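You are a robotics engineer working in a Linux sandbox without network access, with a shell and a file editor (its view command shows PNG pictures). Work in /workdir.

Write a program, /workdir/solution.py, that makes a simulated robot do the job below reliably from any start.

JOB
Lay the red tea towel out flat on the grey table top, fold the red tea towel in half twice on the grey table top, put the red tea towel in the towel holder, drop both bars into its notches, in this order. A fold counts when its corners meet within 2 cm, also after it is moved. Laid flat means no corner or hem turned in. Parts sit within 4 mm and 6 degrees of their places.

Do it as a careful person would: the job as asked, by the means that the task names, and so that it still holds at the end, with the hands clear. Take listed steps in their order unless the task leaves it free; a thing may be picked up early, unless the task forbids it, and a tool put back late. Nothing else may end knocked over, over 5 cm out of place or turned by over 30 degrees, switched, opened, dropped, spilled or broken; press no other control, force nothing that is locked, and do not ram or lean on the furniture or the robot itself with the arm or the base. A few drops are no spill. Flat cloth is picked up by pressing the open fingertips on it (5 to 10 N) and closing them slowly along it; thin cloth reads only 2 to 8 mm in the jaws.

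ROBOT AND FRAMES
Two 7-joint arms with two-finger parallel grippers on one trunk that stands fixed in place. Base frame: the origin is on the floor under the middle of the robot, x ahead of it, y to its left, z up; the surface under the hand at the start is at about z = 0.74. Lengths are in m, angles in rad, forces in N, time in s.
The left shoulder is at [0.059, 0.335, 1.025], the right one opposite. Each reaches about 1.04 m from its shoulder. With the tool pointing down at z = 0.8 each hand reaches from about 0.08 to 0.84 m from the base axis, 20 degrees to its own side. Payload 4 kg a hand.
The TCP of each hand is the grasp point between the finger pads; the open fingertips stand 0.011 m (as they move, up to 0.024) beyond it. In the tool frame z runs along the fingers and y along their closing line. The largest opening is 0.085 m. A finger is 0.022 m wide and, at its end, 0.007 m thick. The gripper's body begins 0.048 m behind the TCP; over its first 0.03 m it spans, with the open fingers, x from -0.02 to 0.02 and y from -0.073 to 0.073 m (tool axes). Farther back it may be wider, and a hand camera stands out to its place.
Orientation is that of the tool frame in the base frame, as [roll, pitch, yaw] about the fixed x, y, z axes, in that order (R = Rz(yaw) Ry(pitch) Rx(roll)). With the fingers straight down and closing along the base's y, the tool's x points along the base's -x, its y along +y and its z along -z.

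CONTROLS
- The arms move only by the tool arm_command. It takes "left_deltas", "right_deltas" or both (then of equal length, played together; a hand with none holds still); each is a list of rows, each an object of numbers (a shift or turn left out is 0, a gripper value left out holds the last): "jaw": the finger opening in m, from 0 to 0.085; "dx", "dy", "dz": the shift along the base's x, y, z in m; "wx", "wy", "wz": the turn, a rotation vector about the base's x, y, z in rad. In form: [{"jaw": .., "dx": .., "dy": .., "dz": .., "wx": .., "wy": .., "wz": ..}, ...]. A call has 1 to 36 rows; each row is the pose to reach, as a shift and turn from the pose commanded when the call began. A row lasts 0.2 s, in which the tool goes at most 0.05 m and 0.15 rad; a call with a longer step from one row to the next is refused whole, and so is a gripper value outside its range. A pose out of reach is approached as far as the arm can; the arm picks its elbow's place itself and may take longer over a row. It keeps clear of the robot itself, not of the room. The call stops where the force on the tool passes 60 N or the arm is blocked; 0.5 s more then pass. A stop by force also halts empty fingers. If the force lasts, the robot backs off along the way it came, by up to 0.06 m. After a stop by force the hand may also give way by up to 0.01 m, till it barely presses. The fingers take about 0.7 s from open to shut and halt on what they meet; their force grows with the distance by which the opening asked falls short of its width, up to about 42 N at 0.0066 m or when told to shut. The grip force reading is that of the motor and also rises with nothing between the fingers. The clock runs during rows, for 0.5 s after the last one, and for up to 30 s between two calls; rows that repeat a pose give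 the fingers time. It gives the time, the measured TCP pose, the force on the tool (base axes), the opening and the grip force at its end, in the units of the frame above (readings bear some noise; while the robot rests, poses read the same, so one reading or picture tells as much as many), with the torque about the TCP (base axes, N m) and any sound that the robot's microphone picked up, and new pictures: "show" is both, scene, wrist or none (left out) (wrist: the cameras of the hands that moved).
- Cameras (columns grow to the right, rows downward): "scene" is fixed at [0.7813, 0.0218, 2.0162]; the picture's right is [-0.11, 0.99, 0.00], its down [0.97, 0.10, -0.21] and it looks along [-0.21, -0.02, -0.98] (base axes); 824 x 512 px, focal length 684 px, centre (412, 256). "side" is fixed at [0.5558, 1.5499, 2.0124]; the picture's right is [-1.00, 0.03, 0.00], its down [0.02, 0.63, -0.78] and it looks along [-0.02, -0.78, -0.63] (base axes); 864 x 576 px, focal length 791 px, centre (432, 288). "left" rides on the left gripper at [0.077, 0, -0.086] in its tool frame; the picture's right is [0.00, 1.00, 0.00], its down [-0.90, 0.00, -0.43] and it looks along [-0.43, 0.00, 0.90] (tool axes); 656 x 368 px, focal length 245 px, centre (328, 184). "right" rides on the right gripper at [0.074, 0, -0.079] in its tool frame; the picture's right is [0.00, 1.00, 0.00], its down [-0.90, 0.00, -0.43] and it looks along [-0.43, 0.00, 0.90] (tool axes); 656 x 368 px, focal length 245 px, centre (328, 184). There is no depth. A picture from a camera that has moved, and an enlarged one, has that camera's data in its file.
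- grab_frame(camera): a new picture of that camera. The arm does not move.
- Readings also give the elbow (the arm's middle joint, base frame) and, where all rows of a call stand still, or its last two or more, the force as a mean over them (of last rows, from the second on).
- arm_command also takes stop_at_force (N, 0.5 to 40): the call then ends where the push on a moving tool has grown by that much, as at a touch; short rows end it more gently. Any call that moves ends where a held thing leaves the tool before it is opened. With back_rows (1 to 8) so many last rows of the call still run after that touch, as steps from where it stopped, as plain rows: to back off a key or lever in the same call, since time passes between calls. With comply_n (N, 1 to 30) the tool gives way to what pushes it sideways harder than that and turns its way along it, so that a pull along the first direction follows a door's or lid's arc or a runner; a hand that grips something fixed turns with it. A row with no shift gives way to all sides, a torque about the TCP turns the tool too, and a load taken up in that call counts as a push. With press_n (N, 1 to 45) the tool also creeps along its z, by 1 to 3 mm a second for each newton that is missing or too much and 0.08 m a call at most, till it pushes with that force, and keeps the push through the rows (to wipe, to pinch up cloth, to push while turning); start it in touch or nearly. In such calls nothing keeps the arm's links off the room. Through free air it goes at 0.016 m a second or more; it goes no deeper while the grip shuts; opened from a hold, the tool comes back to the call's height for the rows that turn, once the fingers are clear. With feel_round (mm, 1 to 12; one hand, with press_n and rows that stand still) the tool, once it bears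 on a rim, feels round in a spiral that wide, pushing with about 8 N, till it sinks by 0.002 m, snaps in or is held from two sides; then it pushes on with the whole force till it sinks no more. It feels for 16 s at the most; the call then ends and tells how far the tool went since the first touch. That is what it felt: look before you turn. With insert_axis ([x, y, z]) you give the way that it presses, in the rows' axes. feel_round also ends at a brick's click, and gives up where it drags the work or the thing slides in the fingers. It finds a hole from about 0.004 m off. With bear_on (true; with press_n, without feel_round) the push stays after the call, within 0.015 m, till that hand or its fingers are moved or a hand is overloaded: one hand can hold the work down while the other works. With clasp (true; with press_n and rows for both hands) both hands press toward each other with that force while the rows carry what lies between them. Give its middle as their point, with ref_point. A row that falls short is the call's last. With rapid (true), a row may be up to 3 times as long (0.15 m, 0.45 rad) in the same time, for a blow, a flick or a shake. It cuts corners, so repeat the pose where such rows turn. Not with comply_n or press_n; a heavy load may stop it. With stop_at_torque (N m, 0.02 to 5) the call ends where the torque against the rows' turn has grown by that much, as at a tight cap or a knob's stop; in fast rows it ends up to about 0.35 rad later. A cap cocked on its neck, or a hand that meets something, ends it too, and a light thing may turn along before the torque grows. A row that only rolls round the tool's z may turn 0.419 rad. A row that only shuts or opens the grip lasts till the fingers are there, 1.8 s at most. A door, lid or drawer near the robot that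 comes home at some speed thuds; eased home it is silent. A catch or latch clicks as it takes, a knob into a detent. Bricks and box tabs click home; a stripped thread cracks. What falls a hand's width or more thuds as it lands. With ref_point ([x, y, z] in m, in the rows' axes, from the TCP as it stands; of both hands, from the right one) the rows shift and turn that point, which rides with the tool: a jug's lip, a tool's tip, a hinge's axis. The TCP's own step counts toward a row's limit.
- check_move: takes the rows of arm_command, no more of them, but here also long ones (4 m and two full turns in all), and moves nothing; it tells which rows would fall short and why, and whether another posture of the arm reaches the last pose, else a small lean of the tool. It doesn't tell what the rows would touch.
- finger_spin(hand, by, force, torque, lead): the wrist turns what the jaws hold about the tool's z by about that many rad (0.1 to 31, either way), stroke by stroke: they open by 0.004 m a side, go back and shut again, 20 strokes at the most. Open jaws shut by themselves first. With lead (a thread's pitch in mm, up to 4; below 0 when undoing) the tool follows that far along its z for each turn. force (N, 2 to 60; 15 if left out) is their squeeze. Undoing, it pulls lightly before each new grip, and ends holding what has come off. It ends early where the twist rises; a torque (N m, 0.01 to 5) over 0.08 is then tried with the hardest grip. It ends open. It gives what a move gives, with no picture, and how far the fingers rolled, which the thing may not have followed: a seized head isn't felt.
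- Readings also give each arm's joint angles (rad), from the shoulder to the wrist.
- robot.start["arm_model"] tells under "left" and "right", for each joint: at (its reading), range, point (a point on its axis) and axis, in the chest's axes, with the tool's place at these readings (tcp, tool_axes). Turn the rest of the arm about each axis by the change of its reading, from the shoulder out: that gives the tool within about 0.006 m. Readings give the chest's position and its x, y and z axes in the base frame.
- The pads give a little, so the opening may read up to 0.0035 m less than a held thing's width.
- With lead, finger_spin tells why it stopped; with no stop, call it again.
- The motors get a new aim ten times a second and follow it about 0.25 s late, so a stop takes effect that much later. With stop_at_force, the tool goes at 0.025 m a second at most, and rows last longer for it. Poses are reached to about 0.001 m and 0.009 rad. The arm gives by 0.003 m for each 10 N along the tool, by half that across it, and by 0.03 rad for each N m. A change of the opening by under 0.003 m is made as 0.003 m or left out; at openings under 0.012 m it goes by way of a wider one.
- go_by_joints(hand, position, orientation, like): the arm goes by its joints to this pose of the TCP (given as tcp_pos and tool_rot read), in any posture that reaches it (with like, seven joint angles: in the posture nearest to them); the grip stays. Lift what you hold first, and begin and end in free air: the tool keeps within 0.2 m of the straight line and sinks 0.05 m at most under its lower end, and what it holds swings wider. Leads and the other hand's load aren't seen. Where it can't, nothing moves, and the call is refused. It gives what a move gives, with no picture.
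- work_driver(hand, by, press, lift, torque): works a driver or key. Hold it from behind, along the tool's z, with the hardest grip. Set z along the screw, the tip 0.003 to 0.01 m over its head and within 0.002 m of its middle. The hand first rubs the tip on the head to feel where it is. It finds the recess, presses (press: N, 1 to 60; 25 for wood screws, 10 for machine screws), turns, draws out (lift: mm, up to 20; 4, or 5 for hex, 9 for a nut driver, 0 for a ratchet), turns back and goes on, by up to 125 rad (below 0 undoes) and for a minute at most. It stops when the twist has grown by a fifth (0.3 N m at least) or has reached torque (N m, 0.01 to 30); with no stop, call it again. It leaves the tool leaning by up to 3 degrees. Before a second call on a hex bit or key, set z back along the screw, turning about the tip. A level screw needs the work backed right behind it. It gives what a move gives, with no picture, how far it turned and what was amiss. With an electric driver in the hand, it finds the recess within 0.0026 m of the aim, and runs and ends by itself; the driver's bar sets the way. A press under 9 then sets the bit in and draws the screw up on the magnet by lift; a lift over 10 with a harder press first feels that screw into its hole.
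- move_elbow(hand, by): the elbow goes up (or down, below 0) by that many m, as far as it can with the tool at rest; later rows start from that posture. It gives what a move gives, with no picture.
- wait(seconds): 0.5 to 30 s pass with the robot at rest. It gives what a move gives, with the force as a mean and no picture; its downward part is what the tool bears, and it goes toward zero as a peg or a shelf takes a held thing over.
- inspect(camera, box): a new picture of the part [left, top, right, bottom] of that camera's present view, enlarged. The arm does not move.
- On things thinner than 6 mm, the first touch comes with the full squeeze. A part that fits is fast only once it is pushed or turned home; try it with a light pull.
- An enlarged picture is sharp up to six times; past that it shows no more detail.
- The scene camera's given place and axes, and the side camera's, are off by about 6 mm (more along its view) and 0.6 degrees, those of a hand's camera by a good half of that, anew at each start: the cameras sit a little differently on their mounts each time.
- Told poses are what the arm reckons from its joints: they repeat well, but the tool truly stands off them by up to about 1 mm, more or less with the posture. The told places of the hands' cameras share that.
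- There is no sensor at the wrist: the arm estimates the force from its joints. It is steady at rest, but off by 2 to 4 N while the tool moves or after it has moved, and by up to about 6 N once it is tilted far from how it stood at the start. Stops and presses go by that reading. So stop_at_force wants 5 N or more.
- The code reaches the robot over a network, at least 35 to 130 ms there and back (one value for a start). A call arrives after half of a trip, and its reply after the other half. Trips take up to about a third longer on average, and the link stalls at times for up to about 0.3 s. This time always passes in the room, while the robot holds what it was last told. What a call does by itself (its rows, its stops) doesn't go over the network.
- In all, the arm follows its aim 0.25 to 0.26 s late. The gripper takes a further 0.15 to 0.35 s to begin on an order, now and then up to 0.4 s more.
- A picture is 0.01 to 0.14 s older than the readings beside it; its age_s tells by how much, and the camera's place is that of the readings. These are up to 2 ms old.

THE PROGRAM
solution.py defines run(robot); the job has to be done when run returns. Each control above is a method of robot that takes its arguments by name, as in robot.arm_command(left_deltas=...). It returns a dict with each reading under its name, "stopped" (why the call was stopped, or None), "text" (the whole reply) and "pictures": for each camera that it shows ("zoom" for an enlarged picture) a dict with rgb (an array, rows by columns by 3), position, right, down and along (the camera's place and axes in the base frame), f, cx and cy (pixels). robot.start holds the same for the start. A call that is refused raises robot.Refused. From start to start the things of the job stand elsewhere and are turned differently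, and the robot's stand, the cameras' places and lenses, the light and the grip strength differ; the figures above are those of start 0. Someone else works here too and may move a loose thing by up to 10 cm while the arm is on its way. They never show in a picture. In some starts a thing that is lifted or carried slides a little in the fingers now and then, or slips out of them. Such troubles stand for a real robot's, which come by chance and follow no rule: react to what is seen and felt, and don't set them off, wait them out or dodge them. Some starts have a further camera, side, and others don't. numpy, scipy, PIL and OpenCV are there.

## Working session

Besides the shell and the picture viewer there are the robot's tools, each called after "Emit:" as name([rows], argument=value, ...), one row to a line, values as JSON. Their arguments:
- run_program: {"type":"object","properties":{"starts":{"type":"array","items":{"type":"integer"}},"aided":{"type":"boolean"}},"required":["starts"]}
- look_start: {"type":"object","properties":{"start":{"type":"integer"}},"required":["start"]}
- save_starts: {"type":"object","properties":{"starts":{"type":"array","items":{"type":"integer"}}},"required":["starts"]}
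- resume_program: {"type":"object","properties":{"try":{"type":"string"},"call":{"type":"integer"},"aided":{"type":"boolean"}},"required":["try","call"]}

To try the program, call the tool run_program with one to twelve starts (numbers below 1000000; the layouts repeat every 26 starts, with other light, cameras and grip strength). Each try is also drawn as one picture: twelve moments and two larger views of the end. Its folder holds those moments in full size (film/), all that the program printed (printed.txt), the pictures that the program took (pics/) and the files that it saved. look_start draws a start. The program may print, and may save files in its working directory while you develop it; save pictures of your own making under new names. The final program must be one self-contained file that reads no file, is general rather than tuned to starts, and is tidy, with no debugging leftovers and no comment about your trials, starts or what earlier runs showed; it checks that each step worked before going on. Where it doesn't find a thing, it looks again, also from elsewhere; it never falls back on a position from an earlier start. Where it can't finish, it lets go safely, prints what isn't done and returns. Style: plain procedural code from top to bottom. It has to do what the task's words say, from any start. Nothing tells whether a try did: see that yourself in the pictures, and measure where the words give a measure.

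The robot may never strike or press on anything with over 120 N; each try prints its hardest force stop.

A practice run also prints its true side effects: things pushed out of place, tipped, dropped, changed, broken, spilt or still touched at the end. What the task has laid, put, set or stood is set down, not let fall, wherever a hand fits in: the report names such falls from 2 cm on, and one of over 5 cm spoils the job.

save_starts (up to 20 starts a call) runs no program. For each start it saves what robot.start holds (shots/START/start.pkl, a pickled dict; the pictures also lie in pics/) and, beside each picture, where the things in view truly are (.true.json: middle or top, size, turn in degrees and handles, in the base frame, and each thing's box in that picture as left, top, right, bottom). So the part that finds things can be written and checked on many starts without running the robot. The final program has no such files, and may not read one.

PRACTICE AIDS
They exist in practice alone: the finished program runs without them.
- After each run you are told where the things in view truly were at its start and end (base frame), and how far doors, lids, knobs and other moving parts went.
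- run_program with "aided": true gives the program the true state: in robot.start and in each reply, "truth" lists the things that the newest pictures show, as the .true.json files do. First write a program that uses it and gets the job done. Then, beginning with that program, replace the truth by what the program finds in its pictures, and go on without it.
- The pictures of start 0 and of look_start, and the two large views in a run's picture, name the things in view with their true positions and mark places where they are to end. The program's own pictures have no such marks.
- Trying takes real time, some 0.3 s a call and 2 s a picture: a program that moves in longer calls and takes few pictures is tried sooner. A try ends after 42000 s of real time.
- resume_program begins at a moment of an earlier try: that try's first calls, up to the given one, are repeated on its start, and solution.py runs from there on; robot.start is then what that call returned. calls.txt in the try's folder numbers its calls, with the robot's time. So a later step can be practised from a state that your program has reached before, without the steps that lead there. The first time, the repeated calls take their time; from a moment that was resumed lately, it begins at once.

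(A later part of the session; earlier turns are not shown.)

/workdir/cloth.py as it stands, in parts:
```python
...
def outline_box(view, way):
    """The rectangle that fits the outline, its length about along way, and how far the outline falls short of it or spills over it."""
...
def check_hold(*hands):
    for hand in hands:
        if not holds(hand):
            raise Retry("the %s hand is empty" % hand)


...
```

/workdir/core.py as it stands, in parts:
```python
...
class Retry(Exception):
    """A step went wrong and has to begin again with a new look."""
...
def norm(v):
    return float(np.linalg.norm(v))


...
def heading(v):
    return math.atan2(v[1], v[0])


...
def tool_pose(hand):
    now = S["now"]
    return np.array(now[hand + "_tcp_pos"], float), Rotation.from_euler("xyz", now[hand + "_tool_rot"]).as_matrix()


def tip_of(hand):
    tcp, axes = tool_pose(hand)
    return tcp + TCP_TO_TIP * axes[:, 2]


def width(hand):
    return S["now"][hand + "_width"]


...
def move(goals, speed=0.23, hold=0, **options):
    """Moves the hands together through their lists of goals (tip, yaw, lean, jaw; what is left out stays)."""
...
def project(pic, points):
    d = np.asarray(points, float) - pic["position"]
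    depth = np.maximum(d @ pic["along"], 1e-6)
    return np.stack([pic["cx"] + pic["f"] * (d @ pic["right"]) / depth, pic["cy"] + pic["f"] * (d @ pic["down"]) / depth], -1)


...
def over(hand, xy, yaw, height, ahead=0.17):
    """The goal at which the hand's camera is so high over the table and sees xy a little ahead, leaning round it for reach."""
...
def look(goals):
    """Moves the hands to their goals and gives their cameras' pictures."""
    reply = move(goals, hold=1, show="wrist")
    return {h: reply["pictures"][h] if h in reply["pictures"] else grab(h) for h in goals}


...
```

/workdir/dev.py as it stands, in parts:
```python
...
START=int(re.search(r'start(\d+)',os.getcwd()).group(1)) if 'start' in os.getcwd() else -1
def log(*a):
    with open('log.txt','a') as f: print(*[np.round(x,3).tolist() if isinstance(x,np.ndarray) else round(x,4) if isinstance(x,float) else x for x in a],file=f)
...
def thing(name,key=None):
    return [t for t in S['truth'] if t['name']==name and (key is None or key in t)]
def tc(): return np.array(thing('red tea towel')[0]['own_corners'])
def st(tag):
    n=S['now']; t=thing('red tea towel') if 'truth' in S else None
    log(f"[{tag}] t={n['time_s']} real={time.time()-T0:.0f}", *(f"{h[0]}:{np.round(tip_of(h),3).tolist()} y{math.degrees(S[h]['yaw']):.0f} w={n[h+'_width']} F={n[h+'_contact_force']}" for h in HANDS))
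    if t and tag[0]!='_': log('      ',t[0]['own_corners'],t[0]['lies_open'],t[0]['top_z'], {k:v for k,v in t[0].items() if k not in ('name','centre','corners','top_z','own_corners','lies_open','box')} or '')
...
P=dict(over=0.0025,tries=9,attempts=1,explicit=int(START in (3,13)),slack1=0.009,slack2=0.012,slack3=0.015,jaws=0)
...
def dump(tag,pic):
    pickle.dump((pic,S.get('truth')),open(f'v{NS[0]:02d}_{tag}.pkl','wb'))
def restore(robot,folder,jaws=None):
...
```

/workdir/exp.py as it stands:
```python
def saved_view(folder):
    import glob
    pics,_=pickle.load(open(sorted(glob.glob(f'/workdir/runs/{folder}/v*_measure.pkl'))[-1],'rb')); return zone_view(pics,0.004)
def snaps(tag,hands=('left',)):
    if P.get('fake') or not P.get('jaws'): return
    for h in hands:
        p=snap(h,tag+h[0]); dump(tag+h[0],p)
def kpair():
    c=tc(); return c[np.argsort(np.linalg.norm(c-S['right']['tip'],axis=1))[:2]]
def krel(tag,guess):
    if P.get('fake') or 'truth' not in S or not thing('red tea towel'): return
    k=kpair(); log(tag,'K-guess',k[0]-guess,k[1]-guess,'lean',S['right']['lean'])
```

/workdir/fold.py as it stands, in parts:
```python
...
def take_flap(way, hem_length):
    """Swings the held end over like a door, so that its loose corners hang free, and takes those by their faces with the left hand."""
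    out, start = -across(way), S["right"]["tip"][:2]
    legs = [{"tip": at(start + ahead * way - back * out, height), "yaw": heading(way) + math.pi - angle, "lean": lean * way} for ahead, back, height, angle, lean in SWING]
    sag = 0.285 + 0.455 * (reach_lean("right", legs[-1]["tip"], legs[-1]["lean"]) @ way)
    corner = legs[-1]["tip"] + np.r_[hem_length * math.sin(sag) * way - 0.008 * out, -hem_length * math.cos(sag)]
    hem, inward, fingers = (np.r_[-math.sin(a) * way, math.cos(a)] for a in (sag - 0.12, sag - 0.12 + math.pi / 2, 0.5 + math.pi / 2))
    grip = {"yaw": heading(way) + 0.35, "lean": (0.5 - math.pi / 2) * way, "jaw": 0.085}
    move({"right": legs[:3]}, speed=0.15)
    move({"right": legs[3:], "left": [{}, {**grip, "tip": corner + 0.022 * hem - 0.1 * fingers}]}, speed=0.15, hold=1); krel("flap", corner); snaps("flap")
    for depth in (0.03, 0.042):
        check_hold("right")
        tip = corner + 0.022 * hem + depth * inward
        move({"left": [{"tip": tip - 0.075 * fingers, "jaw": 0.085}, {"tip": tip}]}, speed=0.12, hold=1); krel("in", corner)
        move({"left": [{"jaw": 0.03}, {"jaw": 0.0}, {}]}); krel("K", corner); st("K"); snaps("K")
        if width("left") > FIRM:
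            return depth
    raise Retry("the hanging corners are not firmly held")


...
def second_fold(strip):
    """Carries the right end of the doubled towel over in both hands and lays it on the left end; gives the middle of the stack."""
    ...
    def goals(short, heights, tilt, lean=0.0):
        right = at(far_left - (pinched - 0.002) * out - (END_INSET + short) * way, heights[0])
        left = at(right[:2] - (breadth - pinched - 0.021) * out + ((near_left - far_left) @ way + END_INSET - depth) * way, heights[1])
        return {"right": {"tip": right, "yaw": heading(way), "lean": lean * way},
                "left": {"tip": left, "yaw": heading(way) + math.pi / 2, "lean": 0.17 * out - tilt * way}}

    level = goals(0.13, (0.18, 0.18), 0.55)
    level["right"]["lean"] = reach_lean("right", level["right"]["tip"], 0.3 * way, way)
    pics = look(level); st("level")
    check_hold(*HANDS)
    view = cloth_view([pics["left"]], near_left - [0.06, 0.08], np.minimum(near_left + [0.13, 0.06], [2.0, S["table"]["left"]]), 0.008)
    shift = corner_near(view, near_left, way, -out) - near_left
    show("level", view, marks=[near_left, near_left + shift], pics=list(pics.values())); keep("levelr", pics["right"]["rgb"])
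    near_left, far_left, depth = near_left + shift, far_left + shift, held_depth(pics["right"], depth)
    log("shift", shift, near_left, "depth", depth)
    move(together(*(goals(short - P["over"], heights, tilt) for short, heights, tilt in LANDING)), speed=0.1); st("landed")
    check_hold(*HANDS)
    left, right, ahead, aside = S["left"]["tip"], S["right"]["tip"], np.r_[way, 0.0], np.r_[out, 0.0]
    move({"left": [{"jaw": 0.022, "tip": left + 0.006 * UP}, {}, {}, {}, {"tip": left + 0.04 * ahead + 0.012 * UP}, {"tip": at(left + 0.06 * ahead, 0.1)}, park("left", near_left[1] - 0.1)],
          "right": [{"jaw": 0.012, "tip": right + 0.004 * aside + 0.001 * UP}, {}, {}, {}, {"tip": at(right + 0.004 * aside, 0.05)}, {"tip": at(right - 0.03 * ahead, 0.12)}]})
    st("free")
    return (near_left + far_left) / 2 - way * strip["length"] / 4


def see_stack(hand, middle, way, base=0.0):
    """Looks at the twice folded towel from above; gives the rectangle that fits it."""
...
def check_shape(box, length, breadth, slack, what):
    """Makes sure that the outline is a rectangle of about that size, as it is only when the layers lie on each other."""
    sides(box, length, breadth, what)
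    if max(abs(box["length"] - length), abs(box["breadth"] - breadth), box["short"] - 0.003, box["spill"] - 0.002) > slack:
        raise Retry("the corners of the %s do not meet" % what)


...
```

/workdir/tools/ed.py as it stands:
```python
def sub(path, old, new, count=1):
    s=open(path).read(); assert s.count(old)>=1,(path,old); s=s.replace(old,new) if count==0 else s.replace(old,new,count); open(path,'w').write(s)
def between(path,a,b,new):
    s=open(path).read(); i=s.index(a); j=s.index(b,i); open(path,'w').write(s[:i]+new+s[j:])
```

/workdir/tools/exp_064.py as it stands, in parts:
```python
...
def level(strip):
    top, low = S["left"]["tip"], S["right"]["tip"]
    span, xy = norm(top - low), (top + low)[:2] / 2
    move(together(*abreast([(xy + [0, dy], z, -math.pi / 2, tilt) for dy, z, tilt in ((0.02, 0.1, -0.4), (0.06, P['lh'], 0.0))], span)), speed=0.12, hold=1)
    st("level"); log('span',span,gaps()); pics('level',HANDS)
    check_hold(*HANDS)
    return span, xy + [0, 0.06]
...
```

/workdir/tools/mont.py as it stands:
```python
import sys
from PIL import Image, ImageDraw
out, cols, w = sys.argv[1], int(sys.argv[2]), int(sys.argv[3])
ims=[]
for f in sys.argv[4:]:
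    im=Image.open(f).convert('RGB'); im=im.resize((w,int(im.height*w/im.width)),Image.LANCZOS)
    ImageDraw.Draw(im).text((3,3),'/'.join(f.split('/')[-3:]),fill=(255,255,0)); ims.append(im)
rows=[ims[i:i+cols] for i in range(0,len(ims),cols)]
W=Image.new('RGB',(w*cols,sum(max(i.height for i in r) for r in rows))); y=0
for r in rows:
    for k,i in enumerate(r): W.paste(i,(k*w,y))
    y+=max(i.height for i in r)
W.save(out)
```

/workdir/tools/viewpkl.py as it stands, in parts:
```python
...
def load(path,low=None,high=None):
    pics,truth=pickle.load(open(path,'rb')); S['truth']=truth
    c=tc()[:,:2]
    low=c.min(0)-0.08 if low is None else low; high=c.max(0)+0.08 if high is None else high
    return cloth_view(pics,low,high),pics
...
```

```bash
cd /workdir; cp fold.py tools/fold_068.py; cp bars.py tools/bars_068.py; cat > /tmp/e.py <<'EOF'
exec(open('tools/ed.py').read())
between('fold.py','    move({"right": legs[3:], "left": [{}, {**grip','    raise Retry("the hanging corners are not firmly held")','''    middle = corner + 0.08 * hem + 0.012 * np.r_[out, 0.0]
    move({"right": legs[3:], "left": [{}, {**grip, "tip": middle - 0.1 * fingers}]}, speed=0.15, hold=1); krel("flap", corner); snaps("flap")
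    for depth in (0.03, 0.042):
        check_hold("right")
        move({"left": [{"tip": middle + depth * inward - 0.075 * fingers, "jaw": 0.085}, {"tip": middle + depth * inward}]}, speed=0.12, hold=1); krel("in", corner); snaps("in")
        move({"left": [{"jaw": 0.03}, {}, {"tip": corner + P["off"] * hem + depth * inward}]}, speed=0.08); krel("down", corner)
        move({"left": [{"jaw": 0.0}, {}]}); krel("K", corner); st("K"); snaps("K")
        if width("left") > FIRM:
            return depth
''')
sub('fold.py','(breadth - pinched - 0.021) * out','(breadth - pinched - P["off"] - P["slack"]) * out')
sub('fold.py','''    pics = look(level); st("level")
''','''    curl = {"tip": level["left"]["tip"] + 0.01 * np.r_[out, 0.0], "yaw": heading(way) + P["curl"], "lean": -1.07 * way}
    move({"right": level["right"], "left": curl}, hold=1); st("curl"); kin()
    pics = look(level); st("level"); kin()
''')
sub('fold.py','speed=0.1); st("landed")','speed=0.1); st("landed"); kin()')
EOF
python3 /tmp/e.py; cat >> dev.py <<'EOF'
P.update(off=0.006,slack=-0.001,curl=0.6)
def kin():
    if P.get('fake') or 'truth' not in S or not thing('red tea towel'): return
    c=tc(); k=c[np.argsort(-c[:,2])[:2]] if S['left']['tip'][2]>0.8 else c[np.argsort(np.linalg.norm(c-S['left']['tip'],axis=1))[:4]]
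    log('   in tool',((k-tip_of('left'))@tool_pose('left')[1]*1000).round().astype(int).tolist())
EOF
sed -n '/^def take_flap/,/^def held_depth/p' fold.py; sed -n 70,100p tools/fake.py; python3 tools/fake.py fold
```

```text
def take_flap(way, hem_length):
    """Swings the held end over like a door, so that its loose corners hang free, and takes those by their faces with the left hand."""
    out, start = -across(way), S["right"]["tip"][:2]
    legs = [{"tip": at(start + ahead * way - back * out, height), "yaw": heading(way) + math.pi - angle, "lean": lean * way} for ahead, back, height, angle, lean in SWING]
    sag = 0.285 + 0.455 * (reach_lean("right", legs[-1]["tip"], legs[-1]["lean"]) @ way)
    corner = legs[-1]["tip"] + np.r_[hem_length * math.sin(sag) * way - 0.008 * out, -hem_length * math.cos(sag)]
    hem, inward, fingers = (np.r_[-math.sin(a) * way, math.cos(a)] for a in (sag - 0.12, sag - 0.12 + math.pi / 2, 0.5 + math.pi / 2))
    grip = {"yaw": heading(way) + 0.35, "lean": (0.5 - math.pi / 2) * way, "jaw": 0.085}
    move({"right": legs[:3]}, speed=0.15)
    middle = corner + 0.08 * hem + 0.012 * np.r_[out, 0.0]
    move({"right": legs[3:], "left": [{}, {**grip, "tip": middle - 0.1 * fingers}]}, speed=0.15, hold=1); krel("flap", corner); snaps("flap")
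    for depth in (0.03, 0.042):
        check_hold("right")
        move({"left": [{"tip": middle + depth * inward - 0.075 * fingers, "jaw": 0.085}, {"tip": middle + depth * inward}]}, speed=0.12, hold=1); krel("in", corner); snaps("in")
        move({"left": [{"jaw": 0.03}, {}, {"tip": corner + P["off"] * hem + depth * inward}]}, speed=0.08); krel("down", corner)
        move({"left": [{"jaw": 0.0}, {}]}); krel("K", corner); st("K"); snaps("K")
        if width("left") > FIRM:
            return depth
    raise Retry("the hanging corners are not firmly held")


def held_depth(pic, planned):
      for holder in HANDS:
        def seq():
            global find_tips,zone_view
            move({OTHER[holder]: park(OTHER[holder], T['middle'])})
            take_tip(holder,dict(point=np.array([tb[0]-.1,T['middle']+.05*SIDE[holder]]),inward=along(1.0+i),clean=True))
            y=np.clip(0.0,T['middle']-.15,T['middle']+.15)
            find_tips=lambda v:[dict(point=np.array([T['near']+.07,y]),inward=along(0.2*SIDE[holder]),clean=True)]; zone_view=lambda *a:1
            take_lowest(holder); zone_view=lambda *a:None
            lay_diagonal(); k=HANDS[i%2]; hand_over(OTHER[k])
            find_tips=lambda v:[dict(point=S[k]['tip'][:2]+[-.26,-SIDE[k]*.39],inward=unit([1,SIDE[k]*.2]),clean=True,angle=1.5,weave=1)]; zone_view=lambda *a:1
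            take_peak(OTHER[k]); zone_view=lambda *a:None
            span=stretch(.39,.38,LONG); draw_in(span,SHORT,T['front']+SHORT-.015,.014); let_go(); survey_pictures()
        stage('open'+holder[0],seq)
      zone_view,find_tips=_zv,_ft
      stage('cal',lambda:[look({h: over(h, m+[0,SIDE[h]*.16], side_yaw(h) + SIDE[h] * by, height, 0.2) for h in HANDS}) for by, height in ((0.0, 0.26), (math.pi / 2, 0.3), (math.pi, 0.26), (math.pi, 0.44), (math.pi / 2, 0.44))]+[survey_pictures(),look({h: over(h, m+[0,SIDE[h]*.2], side_yaw(h), 0.27, 0.2) for h in HANDS})])
      stage('hem',lambda:lay_from_hem(ends,0.0))
      def drop(hs):
        move(pair(T['near']+.08,.39,.38,yaw=math.pi,lean=(0,0),jaw=0.0))
        for h in hs: S[h]['jaw']=0.04
        put_down()
      stage('pd',lambda:[drop(x) for x in ([],['left'],['right'])])
    if want('fold'):
      stage('f1',lambda:[survey_pictures(),first_fold(dict(middle=m,way=np.array([0,1.]),length=LONG,breadth=SHORT))])
      m=np.array([T['front']+SHORT/4,strip_y()]); survey_pictures(); look({h: over(h, m+[0,SIDE[h]*.2], side_yaw(h), 0.27, 0.2) for h in HANDS})
      def see_stack(hand,middle,way,base=0.0):
        look({hand: {**over(hand, middle, math.pi + wrap(heading(way) - math.pi / 2, math.pi), 0.32, 0.2), "jaw": 0.085}}); return dict(middle=middle,way=way,length=.246,breadth=.178,view=0)
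      edge_from=lambda *a:.123
      sp=dict(middle=m,way=along(math.pi/2+P.get('skew',0)),length=.494,breadth=.178,view=0)
      corner_near=lambda v,g,u,w:g; held_depth=lambda p,d:d; P['fake']=1
      cloth_view=lambda *a:1; show=lambda *a,**k:None
      _tf=take_flap if '_tf' not in globals() else _tf
(0.578, 0.026) sv:e1 f1: K:g49 f2:g38 lk: in:[([0.001, -0.104], 0)] fb:
(0.678, -0.424) sv: f1: K:g49e1 f2:g34[l4 0.10]e1 lk: in:[([0.002, -0.105], 1)] fb:
(0.578, -0.374) sv: f1: K:g49 f2:g34[l4 0.09] lk: in:[([0.0, -0.101], 0)] fb:
(0.678, 0.026) sv: f1: K:g49 f2:g38 lk: in:w37[([0.003, -0.103], 2)] fb:e1
(0.778, 0.026) sv: f1: K:g49 f2:g36 lk: in:w29[([0.003, -0.102], 2)] fb:
(0.578, -0.174) sv: f1:[l4 0.10] K:g49 f2:g32[l4 0.10] lk: in:[([0.001, -0.104], 0)] fb:
(0.728, -0.324) sv: f1: K:g49e1 f2:g34 lk: in:[([0.002, -0.104], 1)] fb:
(0.728, -0.024) sv: f1: K:g49 f2:g34 lk: in:[([0.003, -0.102], 2)] fb:
(0.628, -0.024) sv:e2 f1: K:g49 f2:g37 lk: in:[([0.002, -0.105], 1)] fb:
(0.678, -0.074) sv:[r7 0.09]e1d5 f1: K:g49 f2:g38 lk: in:[([0.003, -0.103], 2)] fb:e1
(0.578, -0.274) sv: f1: K:g49 f2:g34[l4 0.10] lk: in:[([0.001, -0.101], 0)] fb:
(0.778, -0.224) sv: f1: K:g49e1 f2:g34 lk: in:[([0.003, -0.102], 2)] fb:
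(0.628, -0.224) sv: f1: K:g49 f2:g34[l4 0.09] lk: in:[([0.002, -0.105], 1)] fb:e1
(0.778, -0.124) sv: f1: K:g49 f2:g31 lk: in:[([0.003, -0.102], 2)] fb:
```

```bash
cd /workdir; cat > solution.py <<'EOF'
for f in ('core','find','cloth','fold','bars','main','dev','exp'): exec(open(f'/workdir/{f}.py').read())
def run(robot):
    F=f'068_start{START}'; restore(robot,F); P['jaws']=0
    try:
        strip=outline_box(saved_view(F),[0,1.]); length,breadth=.2465,.178
        middle=second_fold(strip); log('FOLD2')
        stack = see_stack("right", middle, strip['way']*-1); st("stack")
        check_shape(stack, length, breadth, 0.03, "second fold")
        for d in ((-.05,0.0),(0.0,0.06)):
            pic=look({'right':{**over('right',middle+d,math.pi,0.27,0.2)}})['right']; dump('two',pic)
    except (Trouble,Retry) as why: log('TROUBLE',why)
EOF
python3 tools/names.py core.py find.py cloth.py fold.py bars.py main.py dev.py exp.py solution.py
```

```text
unused: ['begin', 'drop_bars', 'find_holder', 'find_zone', 'jaws', 'on_plane', 'set_table', 'stow_towel', 'zoom']
```

Emit:
resume_program(try="068_start0", call=72, aided=true)

```text
start 0: the program ran to its end; ended at 252 s after 17 calls; force stops 0; side effects: none; picture: runs/069_start0/film.png
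truly, at the start (base frame, m): red tea towel middle [0.424, 0.136, 0.764], its own corners [[0.403, 0.217, 0.745], [0.323, 0.13, 0.741], [0.355, 0.019, 0.758], [0.584, 0.217, 0.746]], 20% lying open; grey table top top [0.578, 0.026, 0.74], turned -90.0 degrees; towel holder top [0.518, -0.274, 0.748], turned -90.0 degrees; dark wooden bar middle [0.284, -0.263, 0.751], turned -5.0 degrees; dark wooden bar middle [0.341, -0.274, 0.751], turned -180.0 degrees; towel holder middle [0.518, -0.274, 0.77], turned -90.0 degrees
truly, at the end (base frame, m): red tea towel middle [0.453, 0.303, 0.744], its own corners [[0.369, 0.415, 0.76], [0.366, 0.415, 0.742], [0.368, 0.42, 0.743], [0.369, 0.419, 0.741]], 26% lying open; grey table top top [0.578, 0.026, 0.74], turned -90.0 degrees; towel holder top [0.518, -0.274, 0.748], turned -90.0 degrees; dark wooden bar middle [0.284, -0.263, 0.751], turned -5.0 degrees; dark wooden bar middle [0.341, -0.274, 0.751], turned -180.0 degrees; tap handle middle [0.428, 0.774, 0.892], turned -90.0 degrees; ribbed cover nut middle [0.468, 0.774, 0.852], turned -90.0 degrees; scrap dish middle [0.343, 0.634, 0.751], turned -90.0 degrees; leaflet middle [0.746, 0.774, 0.873], turned -90.0 degrees
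```

Emit:
resume_program(try="068_start6", call=88, aided=true)

```text
start 6: the program ran to its end; ended at 285 s after 16 calls; force stops 0; side effects: none; picture: runs/070_start6/film.png
truly, at the start (base frame, m): red tea towel middle [0.636, 0.251, 0.766], its own corners [[0.661, 0.335, 0.741], [0.558, 0.281, 0.747], [0.553, 0.113, 0.741], [0.783, 0.217, 0.741]], 21% lying open; grey table top top [0.778, 0.026, 0.74], turned -90.0 degrees; towel holder top [0.718, -0.274, 0.748], turned -90.0 degrees; dark wooden bar middle [0.495, -0.264, 0.751], turned -179.0 degrees; dark wooden bar middle [0.554, -0.252, 0.751], turned -178.0 degrees; towel holder middle [0.718, -0.274, 0.77], turned -90.0 degrees
truly, at the end (base frame, m): red tea towel middle [0.554, 0.302, 0.746], its own corners [[0.475, 0.417, 0.746], [0.475, 0.412, 0.757], [0.473, 0.407, 0.745], [0.473, 0.394, 0.753]], 24% lying open; grey table top top [0.778, 0.026, 0.74], turned -90.0 degrees; towel holder top [0.718, -0.274, 0.748], turned -90.0 degrees; dark wooden bar middle [0.495, -0.264, 0.751], turned -179.0 degrees; dark wooden bar middle [0.554, -0.252, 0.751], turned -178.0 degrees; scrap dish middle [0.543, 0.634, 0.751], turned -90.0 degrees
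```

```bash
cd /workdir; for d in $(ls -d runs/* | tail -2); do echo == $d; grep -v -E '^(zone|mount|box|corner)' $d/log.txt | cut -c1-175; done
```

```text
== runs/069_start0
   elbow left 0.436 -0.2094 -0.213 3.1 None
[shut] t=218.7 real=2247 l:[0.39, 0.516, 0.99] y180 w=0.0851 F=[0.1, -0.6, -0.2] r:[0.528, -0.044, 0.743] y270 w=0.0026 F=[2.4, 0.0, 7.9]
       [[0.377, -0.068, 0.741], [0.379, -0.056, 0.756], [0.373, 0.431, 0.743], [0.373, 0.43, 0.741]] 0.5 0.756 
flap K-guess [-0.017, -0.002, 0.004] [0.014, -0.012, -0.003] lean [-0.002, 0.4]
in K-guess [-0.016, -0.002, 0.003] [0.014, -0.013, -0.004] lean [-0.002, 0.4]
down K-guess [-0.017, -0.002, 0.003] [0.012, -0.013, -0.005] lean [-0.002, 0.4]
K K-guess [-0.002, -0.012, -0.003] [-0.006, 0.002, -0.004] lean [-0.002, 0.4]
[K] t=234.9 real=2492 l:[0.388, 0.347, 0.807] y110 w=0.0023 F=[0.8, 0.6, 0.2] r:[0.396, 0.305, 0.955] y92 w=0.0026 F=[0.0, 0.5, -2.2]
       [[0.382, 0.379, 0.808], [0.386, 0.365, 0.809], [0.371, 0.42, 0.743], [0.371, 0.419, 0.741]] 0.24 0.972 
[curl] t=236.4 real=2511 l:[0.387, 0.272, 0.921] y124 w=0.0023 F=[4.2, 1.1, -2.1] r:[0.525, 0.279, 0.92] y90 w=0.0033 F=[-3.9, 0.6, -1.0]
       [[0.378, 0.303, 0.924], [0.383, 0.29, 0.923], [0.371, 0.42, 0.743], [0.371, 0.419, 0.741]] 0.25 0.953 
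   in tool [[-15, 1, -29], [-8, -1, -17]]
[level] t=238.8 real=2560 l:[0.377, 0.273, 0.92] y180 w=0.0023 F=[5.2, 0.1, -0.7] r:[0.525, 0.279, 0.92] y90 w=0.0026 F=[-5.5, -0.1, -1.5]
       [[0.361, 0.287, 0.943], [0.366, 0.282, 0.933], [0.371, 0.42, 0.743], [0.371, 0.419, 0.741]] 0.26 0.949 
   in tool [[-11, 1, -29], [-8, 0, -17]]
depths [0.032, 0.032, 0.032, 0.032, 0.032, 0.032, 0.032, 0.032, 0.03, 0.03, 0.03, 0.03, 0.029, 0.029] [[-0.029, -0.217, 0.072], [-0.029, -0.217, 0.074]]
shift [0.0, -0.014] [0.371, 0.419] depth 0.0335
[landed] t=242.1 real=2627 l:[0.377, 0.388, 0.757] y180 w=0.0023 F=[7.1, 0.8, -1.3] r:[0.526, 0.399, 0.753] y90 w=0.0026 F=[-4.7, 0.8, 0.1]
       [[0.362, 0.405, 0.778], [0.366, 0.399, 0.769], [0.371, 0.42, 0.743], [0.371, 0.419, 0.741]] 0.26 0.783 
   in tool [[-8, -1, -18], [-11, 1, -29], [-7, -34, -8], [-6, -34, -11]]
[free] t=245.4 real=2653 l:[0.388, 0.649, 0.99] y180 w=0.0224 F=[1.0, -0.9, 0.0] r:[0.529, 0.367, 0.858] y89 w=0.0116 F=[-0.4, 1.7, -2.0]
       [[0.369, 0.415, 0.76], [0.366, 0.415, 0.742], [0.368, 0.42, 0.743], [0.369, 0.419, 0.741]] 0.26 0.76 
FOLD2
gaps [0.018, 0.002, 0.019, 0.005, 0.018, 0.005]
[stack] t=248.8 real=2661 l:[0.388, 0.649, 0.99] y180 w=0.0224 F=[0.7, -1.2, -0.2] r:[0.431, 0.267, 0.949] y180 w=0.0851 F=[-1.4, 1.7, -0.9]
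       [[0.369, 0.415, 0.76], [0.366, 0.415, 0.742], [0.368, 0.42, 0.743], [0.369, 0.419, 0.741]] 0.26 0.76 
SIDES second fold [0.246, 0.178] len l/r [0.0, 0.006] br behind/ahead [0.002, 0.002] [0.018, 0.002, 0.019, 0.005, 0.018, 0.005] [[0.369, 0.415, 0.76], [0.366, 0.415, 0.742], [
== runs/070_start6
[shut] t=252.2 real=3208 l:[0.487, 0.508, 0.99] y180 w=0.0848 F=[0.2, 1.6, -1.7] r:[0.623, -0.052, 0.743] y270 w=0.0023 F=[1.3, -0.7, 6.1]
       [[0.474, -0.073, 0.751], [0.474, -0.075, 0.741], [0.472, 0.42, 0.746], [0.471, 0.408, 0.754]] 0.49 0.755 
flap K-guess [-0.024, 0.001, -0.001] [0.022, 0.013, 0.002] lean [0.001, 0.398]
in K-guess [-0.027, -0.0, -0.001] [0.026, 0.013, 0.002] lean [0.001, 0.398]
down K-guess [0.007, 0.013, 0.003] [-0.018, 0.003, -0.001] lean [0.001, 0.398]
K K-guess [-0.002, 0.012, 0.005] [-0.005, 0.005, -0.005] lean [0.001, 0.398]
[K] t=268.3 real=3494 l:[0.484, 0.339, 0.81] y110 w=0.0023 F=[0.2, 1.8, -7.0] r:[0.491, 0.299, 0.955] y92 w=0.0021 F=[1.0, -3.0, -1.0]
       [[0.481, 0.381, 0.819], [0.478, 0.374, 0.809], [0.473, 0.407, 0.746], [0.472, 0.394, 0.754]] 0.23 0.97 
[curl] t=269.9 real=3528 l:[0.489, 0.265, 0.921] y125 w=0.0023 F=[3.8, 2.9, -8.8] r:[0.622, 0.271, 0.921] y90 w=0.0023 F=[-3.8, -1.7, -0.8]
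       [[0.484, 0.306, 0.932], [0.48, 0.299, 0.923], [0.473, 0.407, 0.746], [0.472, 0.394, 0.754]] 0.24 0.955 
   in tool [[-11, -1, -41], [-17, 0, -31]]
[level] t=272.3 real=3604 l:[0.477, 0.265, 0.92] y180 w=0.0023 F=[6.5, 0.6, -6.9] r:[0.622, 0.271, 0.92] y90 w=0.0031 F=[-4.1, -2.5, 0.4]
       [[0.467, 0.287, 0.952], [0.458, 0.28, 0.943], [0.473, 0.407, 0.746], [0.472, 0.394, 0.754]] 0.24 0.954 
   in tool [[-4, -1, -40], [-14, 0, -30]]
depths [0.04, 0.04, 0.04, 0.04, 0.039, 0.038, 0.038, 0.034, 0.034] [[-0.026, -0.212, 0.07], [-0.026, -0.197, 0.07]]
shift [0.002, -0.019] [0.471, 0.407] depth 0.041
   tight 0.0299 5 12
[landed] t=275.4 real=3722 l:[0.481, 0.369, 0.759] y180 w=0.0023 F=[5.2, 1.9, -5.0] r:[0.628, 0.384, 0.755] y90 w=0.0021 F=[-7.3, -3.6, 5.6]
       [[0.471, 0.395, 0.787], [0.462, 0.387, 0.779], [0.472, 0.406, 0.747], [0.472, 0.392, 0.754]] 0.24 0.789 
   in tool [[-8, -20, -13], [-14, 0, -30], [-4, -2, -40], [-8, -36, -16]]
[free] t=279.4 real=3795 l:[0.483, 0.637, 0.988] y180 w=0.0224 F=[1.1, 1.3, 0.3] r:[0.632, 0.351, 0.855] y90 w=0.012 F=[0.5, 0.2, -1.1]
       [[0.475, 0.417, 0.746], [0.475, 0.412, 0.757], [0.473, 0.407, 0.745], [0.473, 0.394, 0.753]] 0.24 0.773 
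FOLD2
gaps [0.012, 0.015, 0.024, 0.013, 0.01, 0.019]
[stack] t=282.7 real=3809 l:[0.483, 0.637, 0.988] y180 w=0.0224 F=[1.1, 0.9, 0.6] r:[0.516, 0.24, 0.945] y180 w=0.0853 F=[-0.2, 0.6, -0.2]
       [[0.475, 0.417, 0.746], [0.475, 0.412, 0.757], [0.473, 0.407, 0.745], [0.473, 0.394, 0.753]] 0.24 0.773 
SIDES second fold [0.246, 0.178] len l/r [-0.031, -0.006] br behind/ahead [-0.004, 0.004] [0.012, 0.015, 0.024, 0.013, 0.01, 0.019] [[0.475, 0.417, 0.746], [0.475, 0.412, 0.75
```

```bash
cd /workdir; ls runs/069_start0 | tr '\n' ' '; for s in 0 3 4 6 9 10; do stat -c '%w %y %n' runs/068_start$s/log.txt | cut -c1-19,36-55,72-; tail -3 runs/068_start$s/log.txt | grep -o 'real=[0-9]*'; done; cat > tools/crop.py <<'EOF'
import sys,pickle,glob
for f in ('core','find','cloth'): exec(open(f'/workdir/{f}.py').read())
# crop.py OUT radius files... : crops round the highest towel corner
out,r=sys.argv[1],float(sys.argv[2]); tiles=[]
for f in sys.argv[3:]:
    pic,truth=pickle.load(open(f,'rb')); pic=pic[0] if isinstance(pic,list) else pic
    c=np.array([t for t in truth if t['name']=='red tea towel'][0]['own_corners']); top=c[c[:,2].argmax()]
    u=project(pic,top); k=pic['f']*r/((top-pic['position'])@pic['along']); s=240/k
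    M=np.array([[s,0,240-s*(u[0]-.5)],[0,s,240-s*(u[1]-.5)]]); im=cv2.warpAffine(np.asarray(pic['rgb'],np.uint8),M,(480,480),flags=cv2.INTER_CUBIC)
    for p in project(pic,c): cv2.circle(im,tuple(int(v) for v in M@[p[0]-.5,p[1]-.5,1]),3,(0,255,255),1)
    tiles.append(im)
while len(tiles)%3: tiles.append(tiles[0]*0)
cv2.imwrite(out,np.vstack([np.hstack(tiles[i:i+3]) for i in range(0,len(tiles),3)])[...,::-1])
EOF
python3 tools/crop.py /tmp/c.jpg 0.09 runs/069_start0/v*_stack.pkl runs/069_start0/v*_two.pkl runs/070_start6/v*_stack.pkl runs/070_start6/v*_two.pkl
```

```text
calls.txt film film.png joints.pkl log.txt pics printed.txt solution.py v01_fold.jpg v01_fold.pkl v02_level.jpg v02_level.pkl v03_levelr.jpg v04_stack.jpg v04_stack.pkl v04_two.pkl 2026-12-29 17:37:07 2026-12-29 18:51:42 runs/068_start0/log.txt
real=4484
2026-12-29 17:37:23 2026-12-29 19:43:56 runs/068_start3/log.txt
real=7617
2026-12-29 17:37:24 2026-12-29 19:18:32 runs/068_start4/log.txt
real=6095
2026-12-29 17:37:10 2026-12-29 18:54:30 runs/068_start6/log.txt
real=4652
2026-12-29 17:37:24 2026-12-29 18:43:14 runs/068_start9/log.txt
real=3975
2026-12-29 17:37:24 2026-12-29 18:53:12 runs/068_start10/log.txt
real=4572
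```

View /tmp/c.jpg

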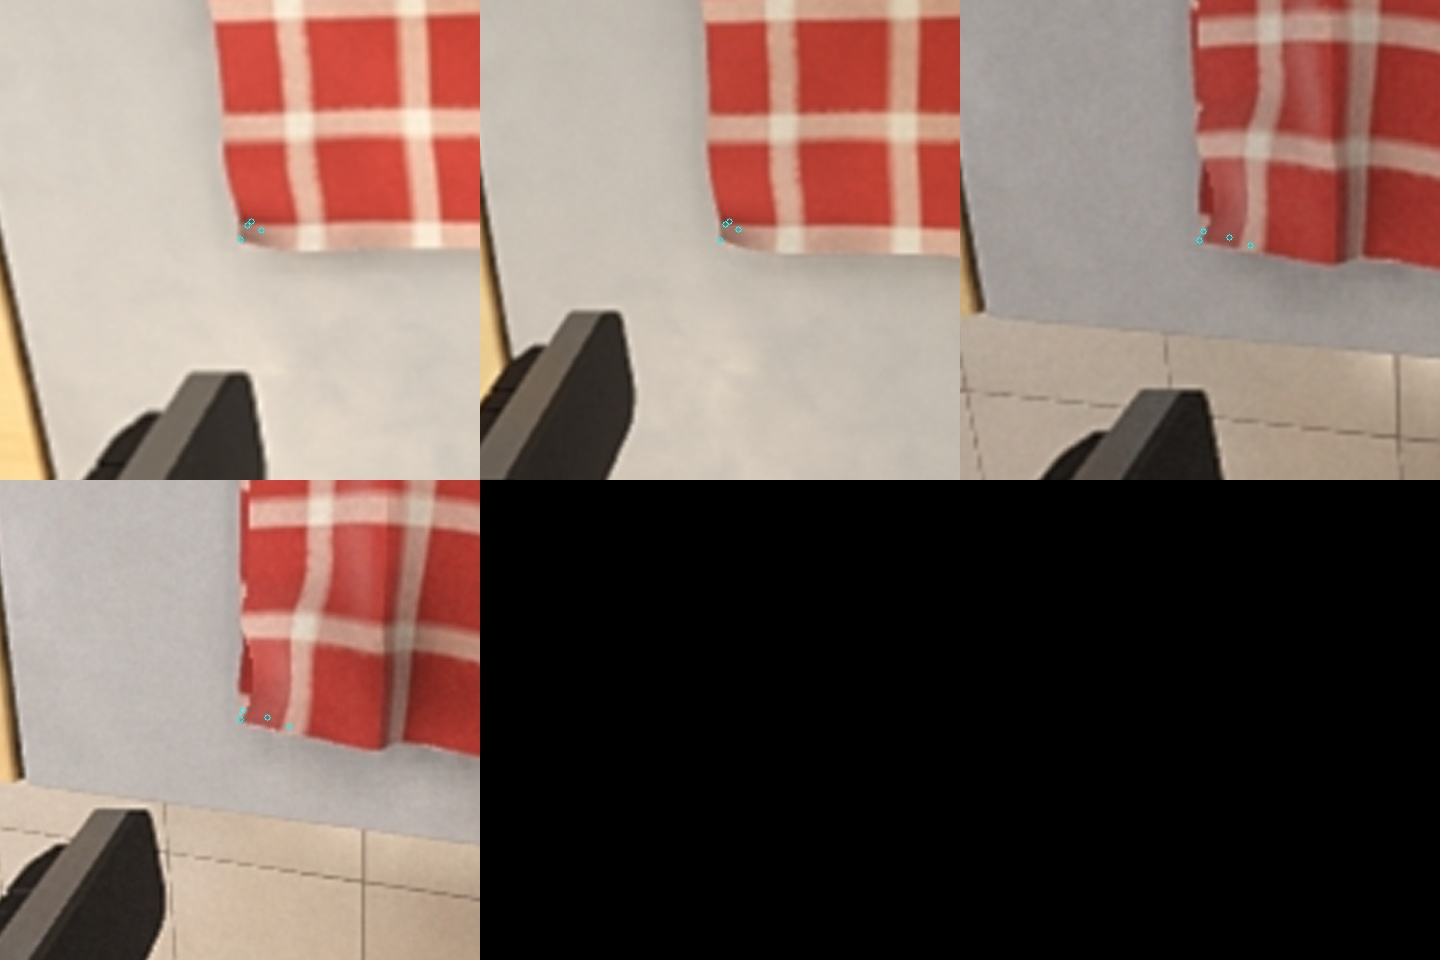

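```bash
cd /workdir; ls runs/070_start6/pics runs/070_start6/film | tr '\n' ' '; python3 tools/mont.py /tmp/m.jpg 3 640 runs/070_start6/v04_stack.jpg runs/070_start6/v03_levelr.jpg $(ls runs/070_start6/pics/*left.png | tail -1) $(ls runs/070_start6/film/* | tail -6)
```

```text
runs/070_start6/film: 00_0s.png 01_21s.png 02_43s.png 03_60s.png 04_80s.png 05_99s.png 06_121s.png 07_148s.png 08_179s.png 09_201s.png 10_241s.png 11_285s.png  runs/070_start6/pics: 117_left.json 117_left.png 117_right.json 117_right.png 118_left.json 118_left.png 118_right.json 118_right.png 129_left.json 129_left.png 129_right.json 129_right.png 133_right.json 133_right.png 134_right.json 134_right.png 135_right.json 135_right.png 
```

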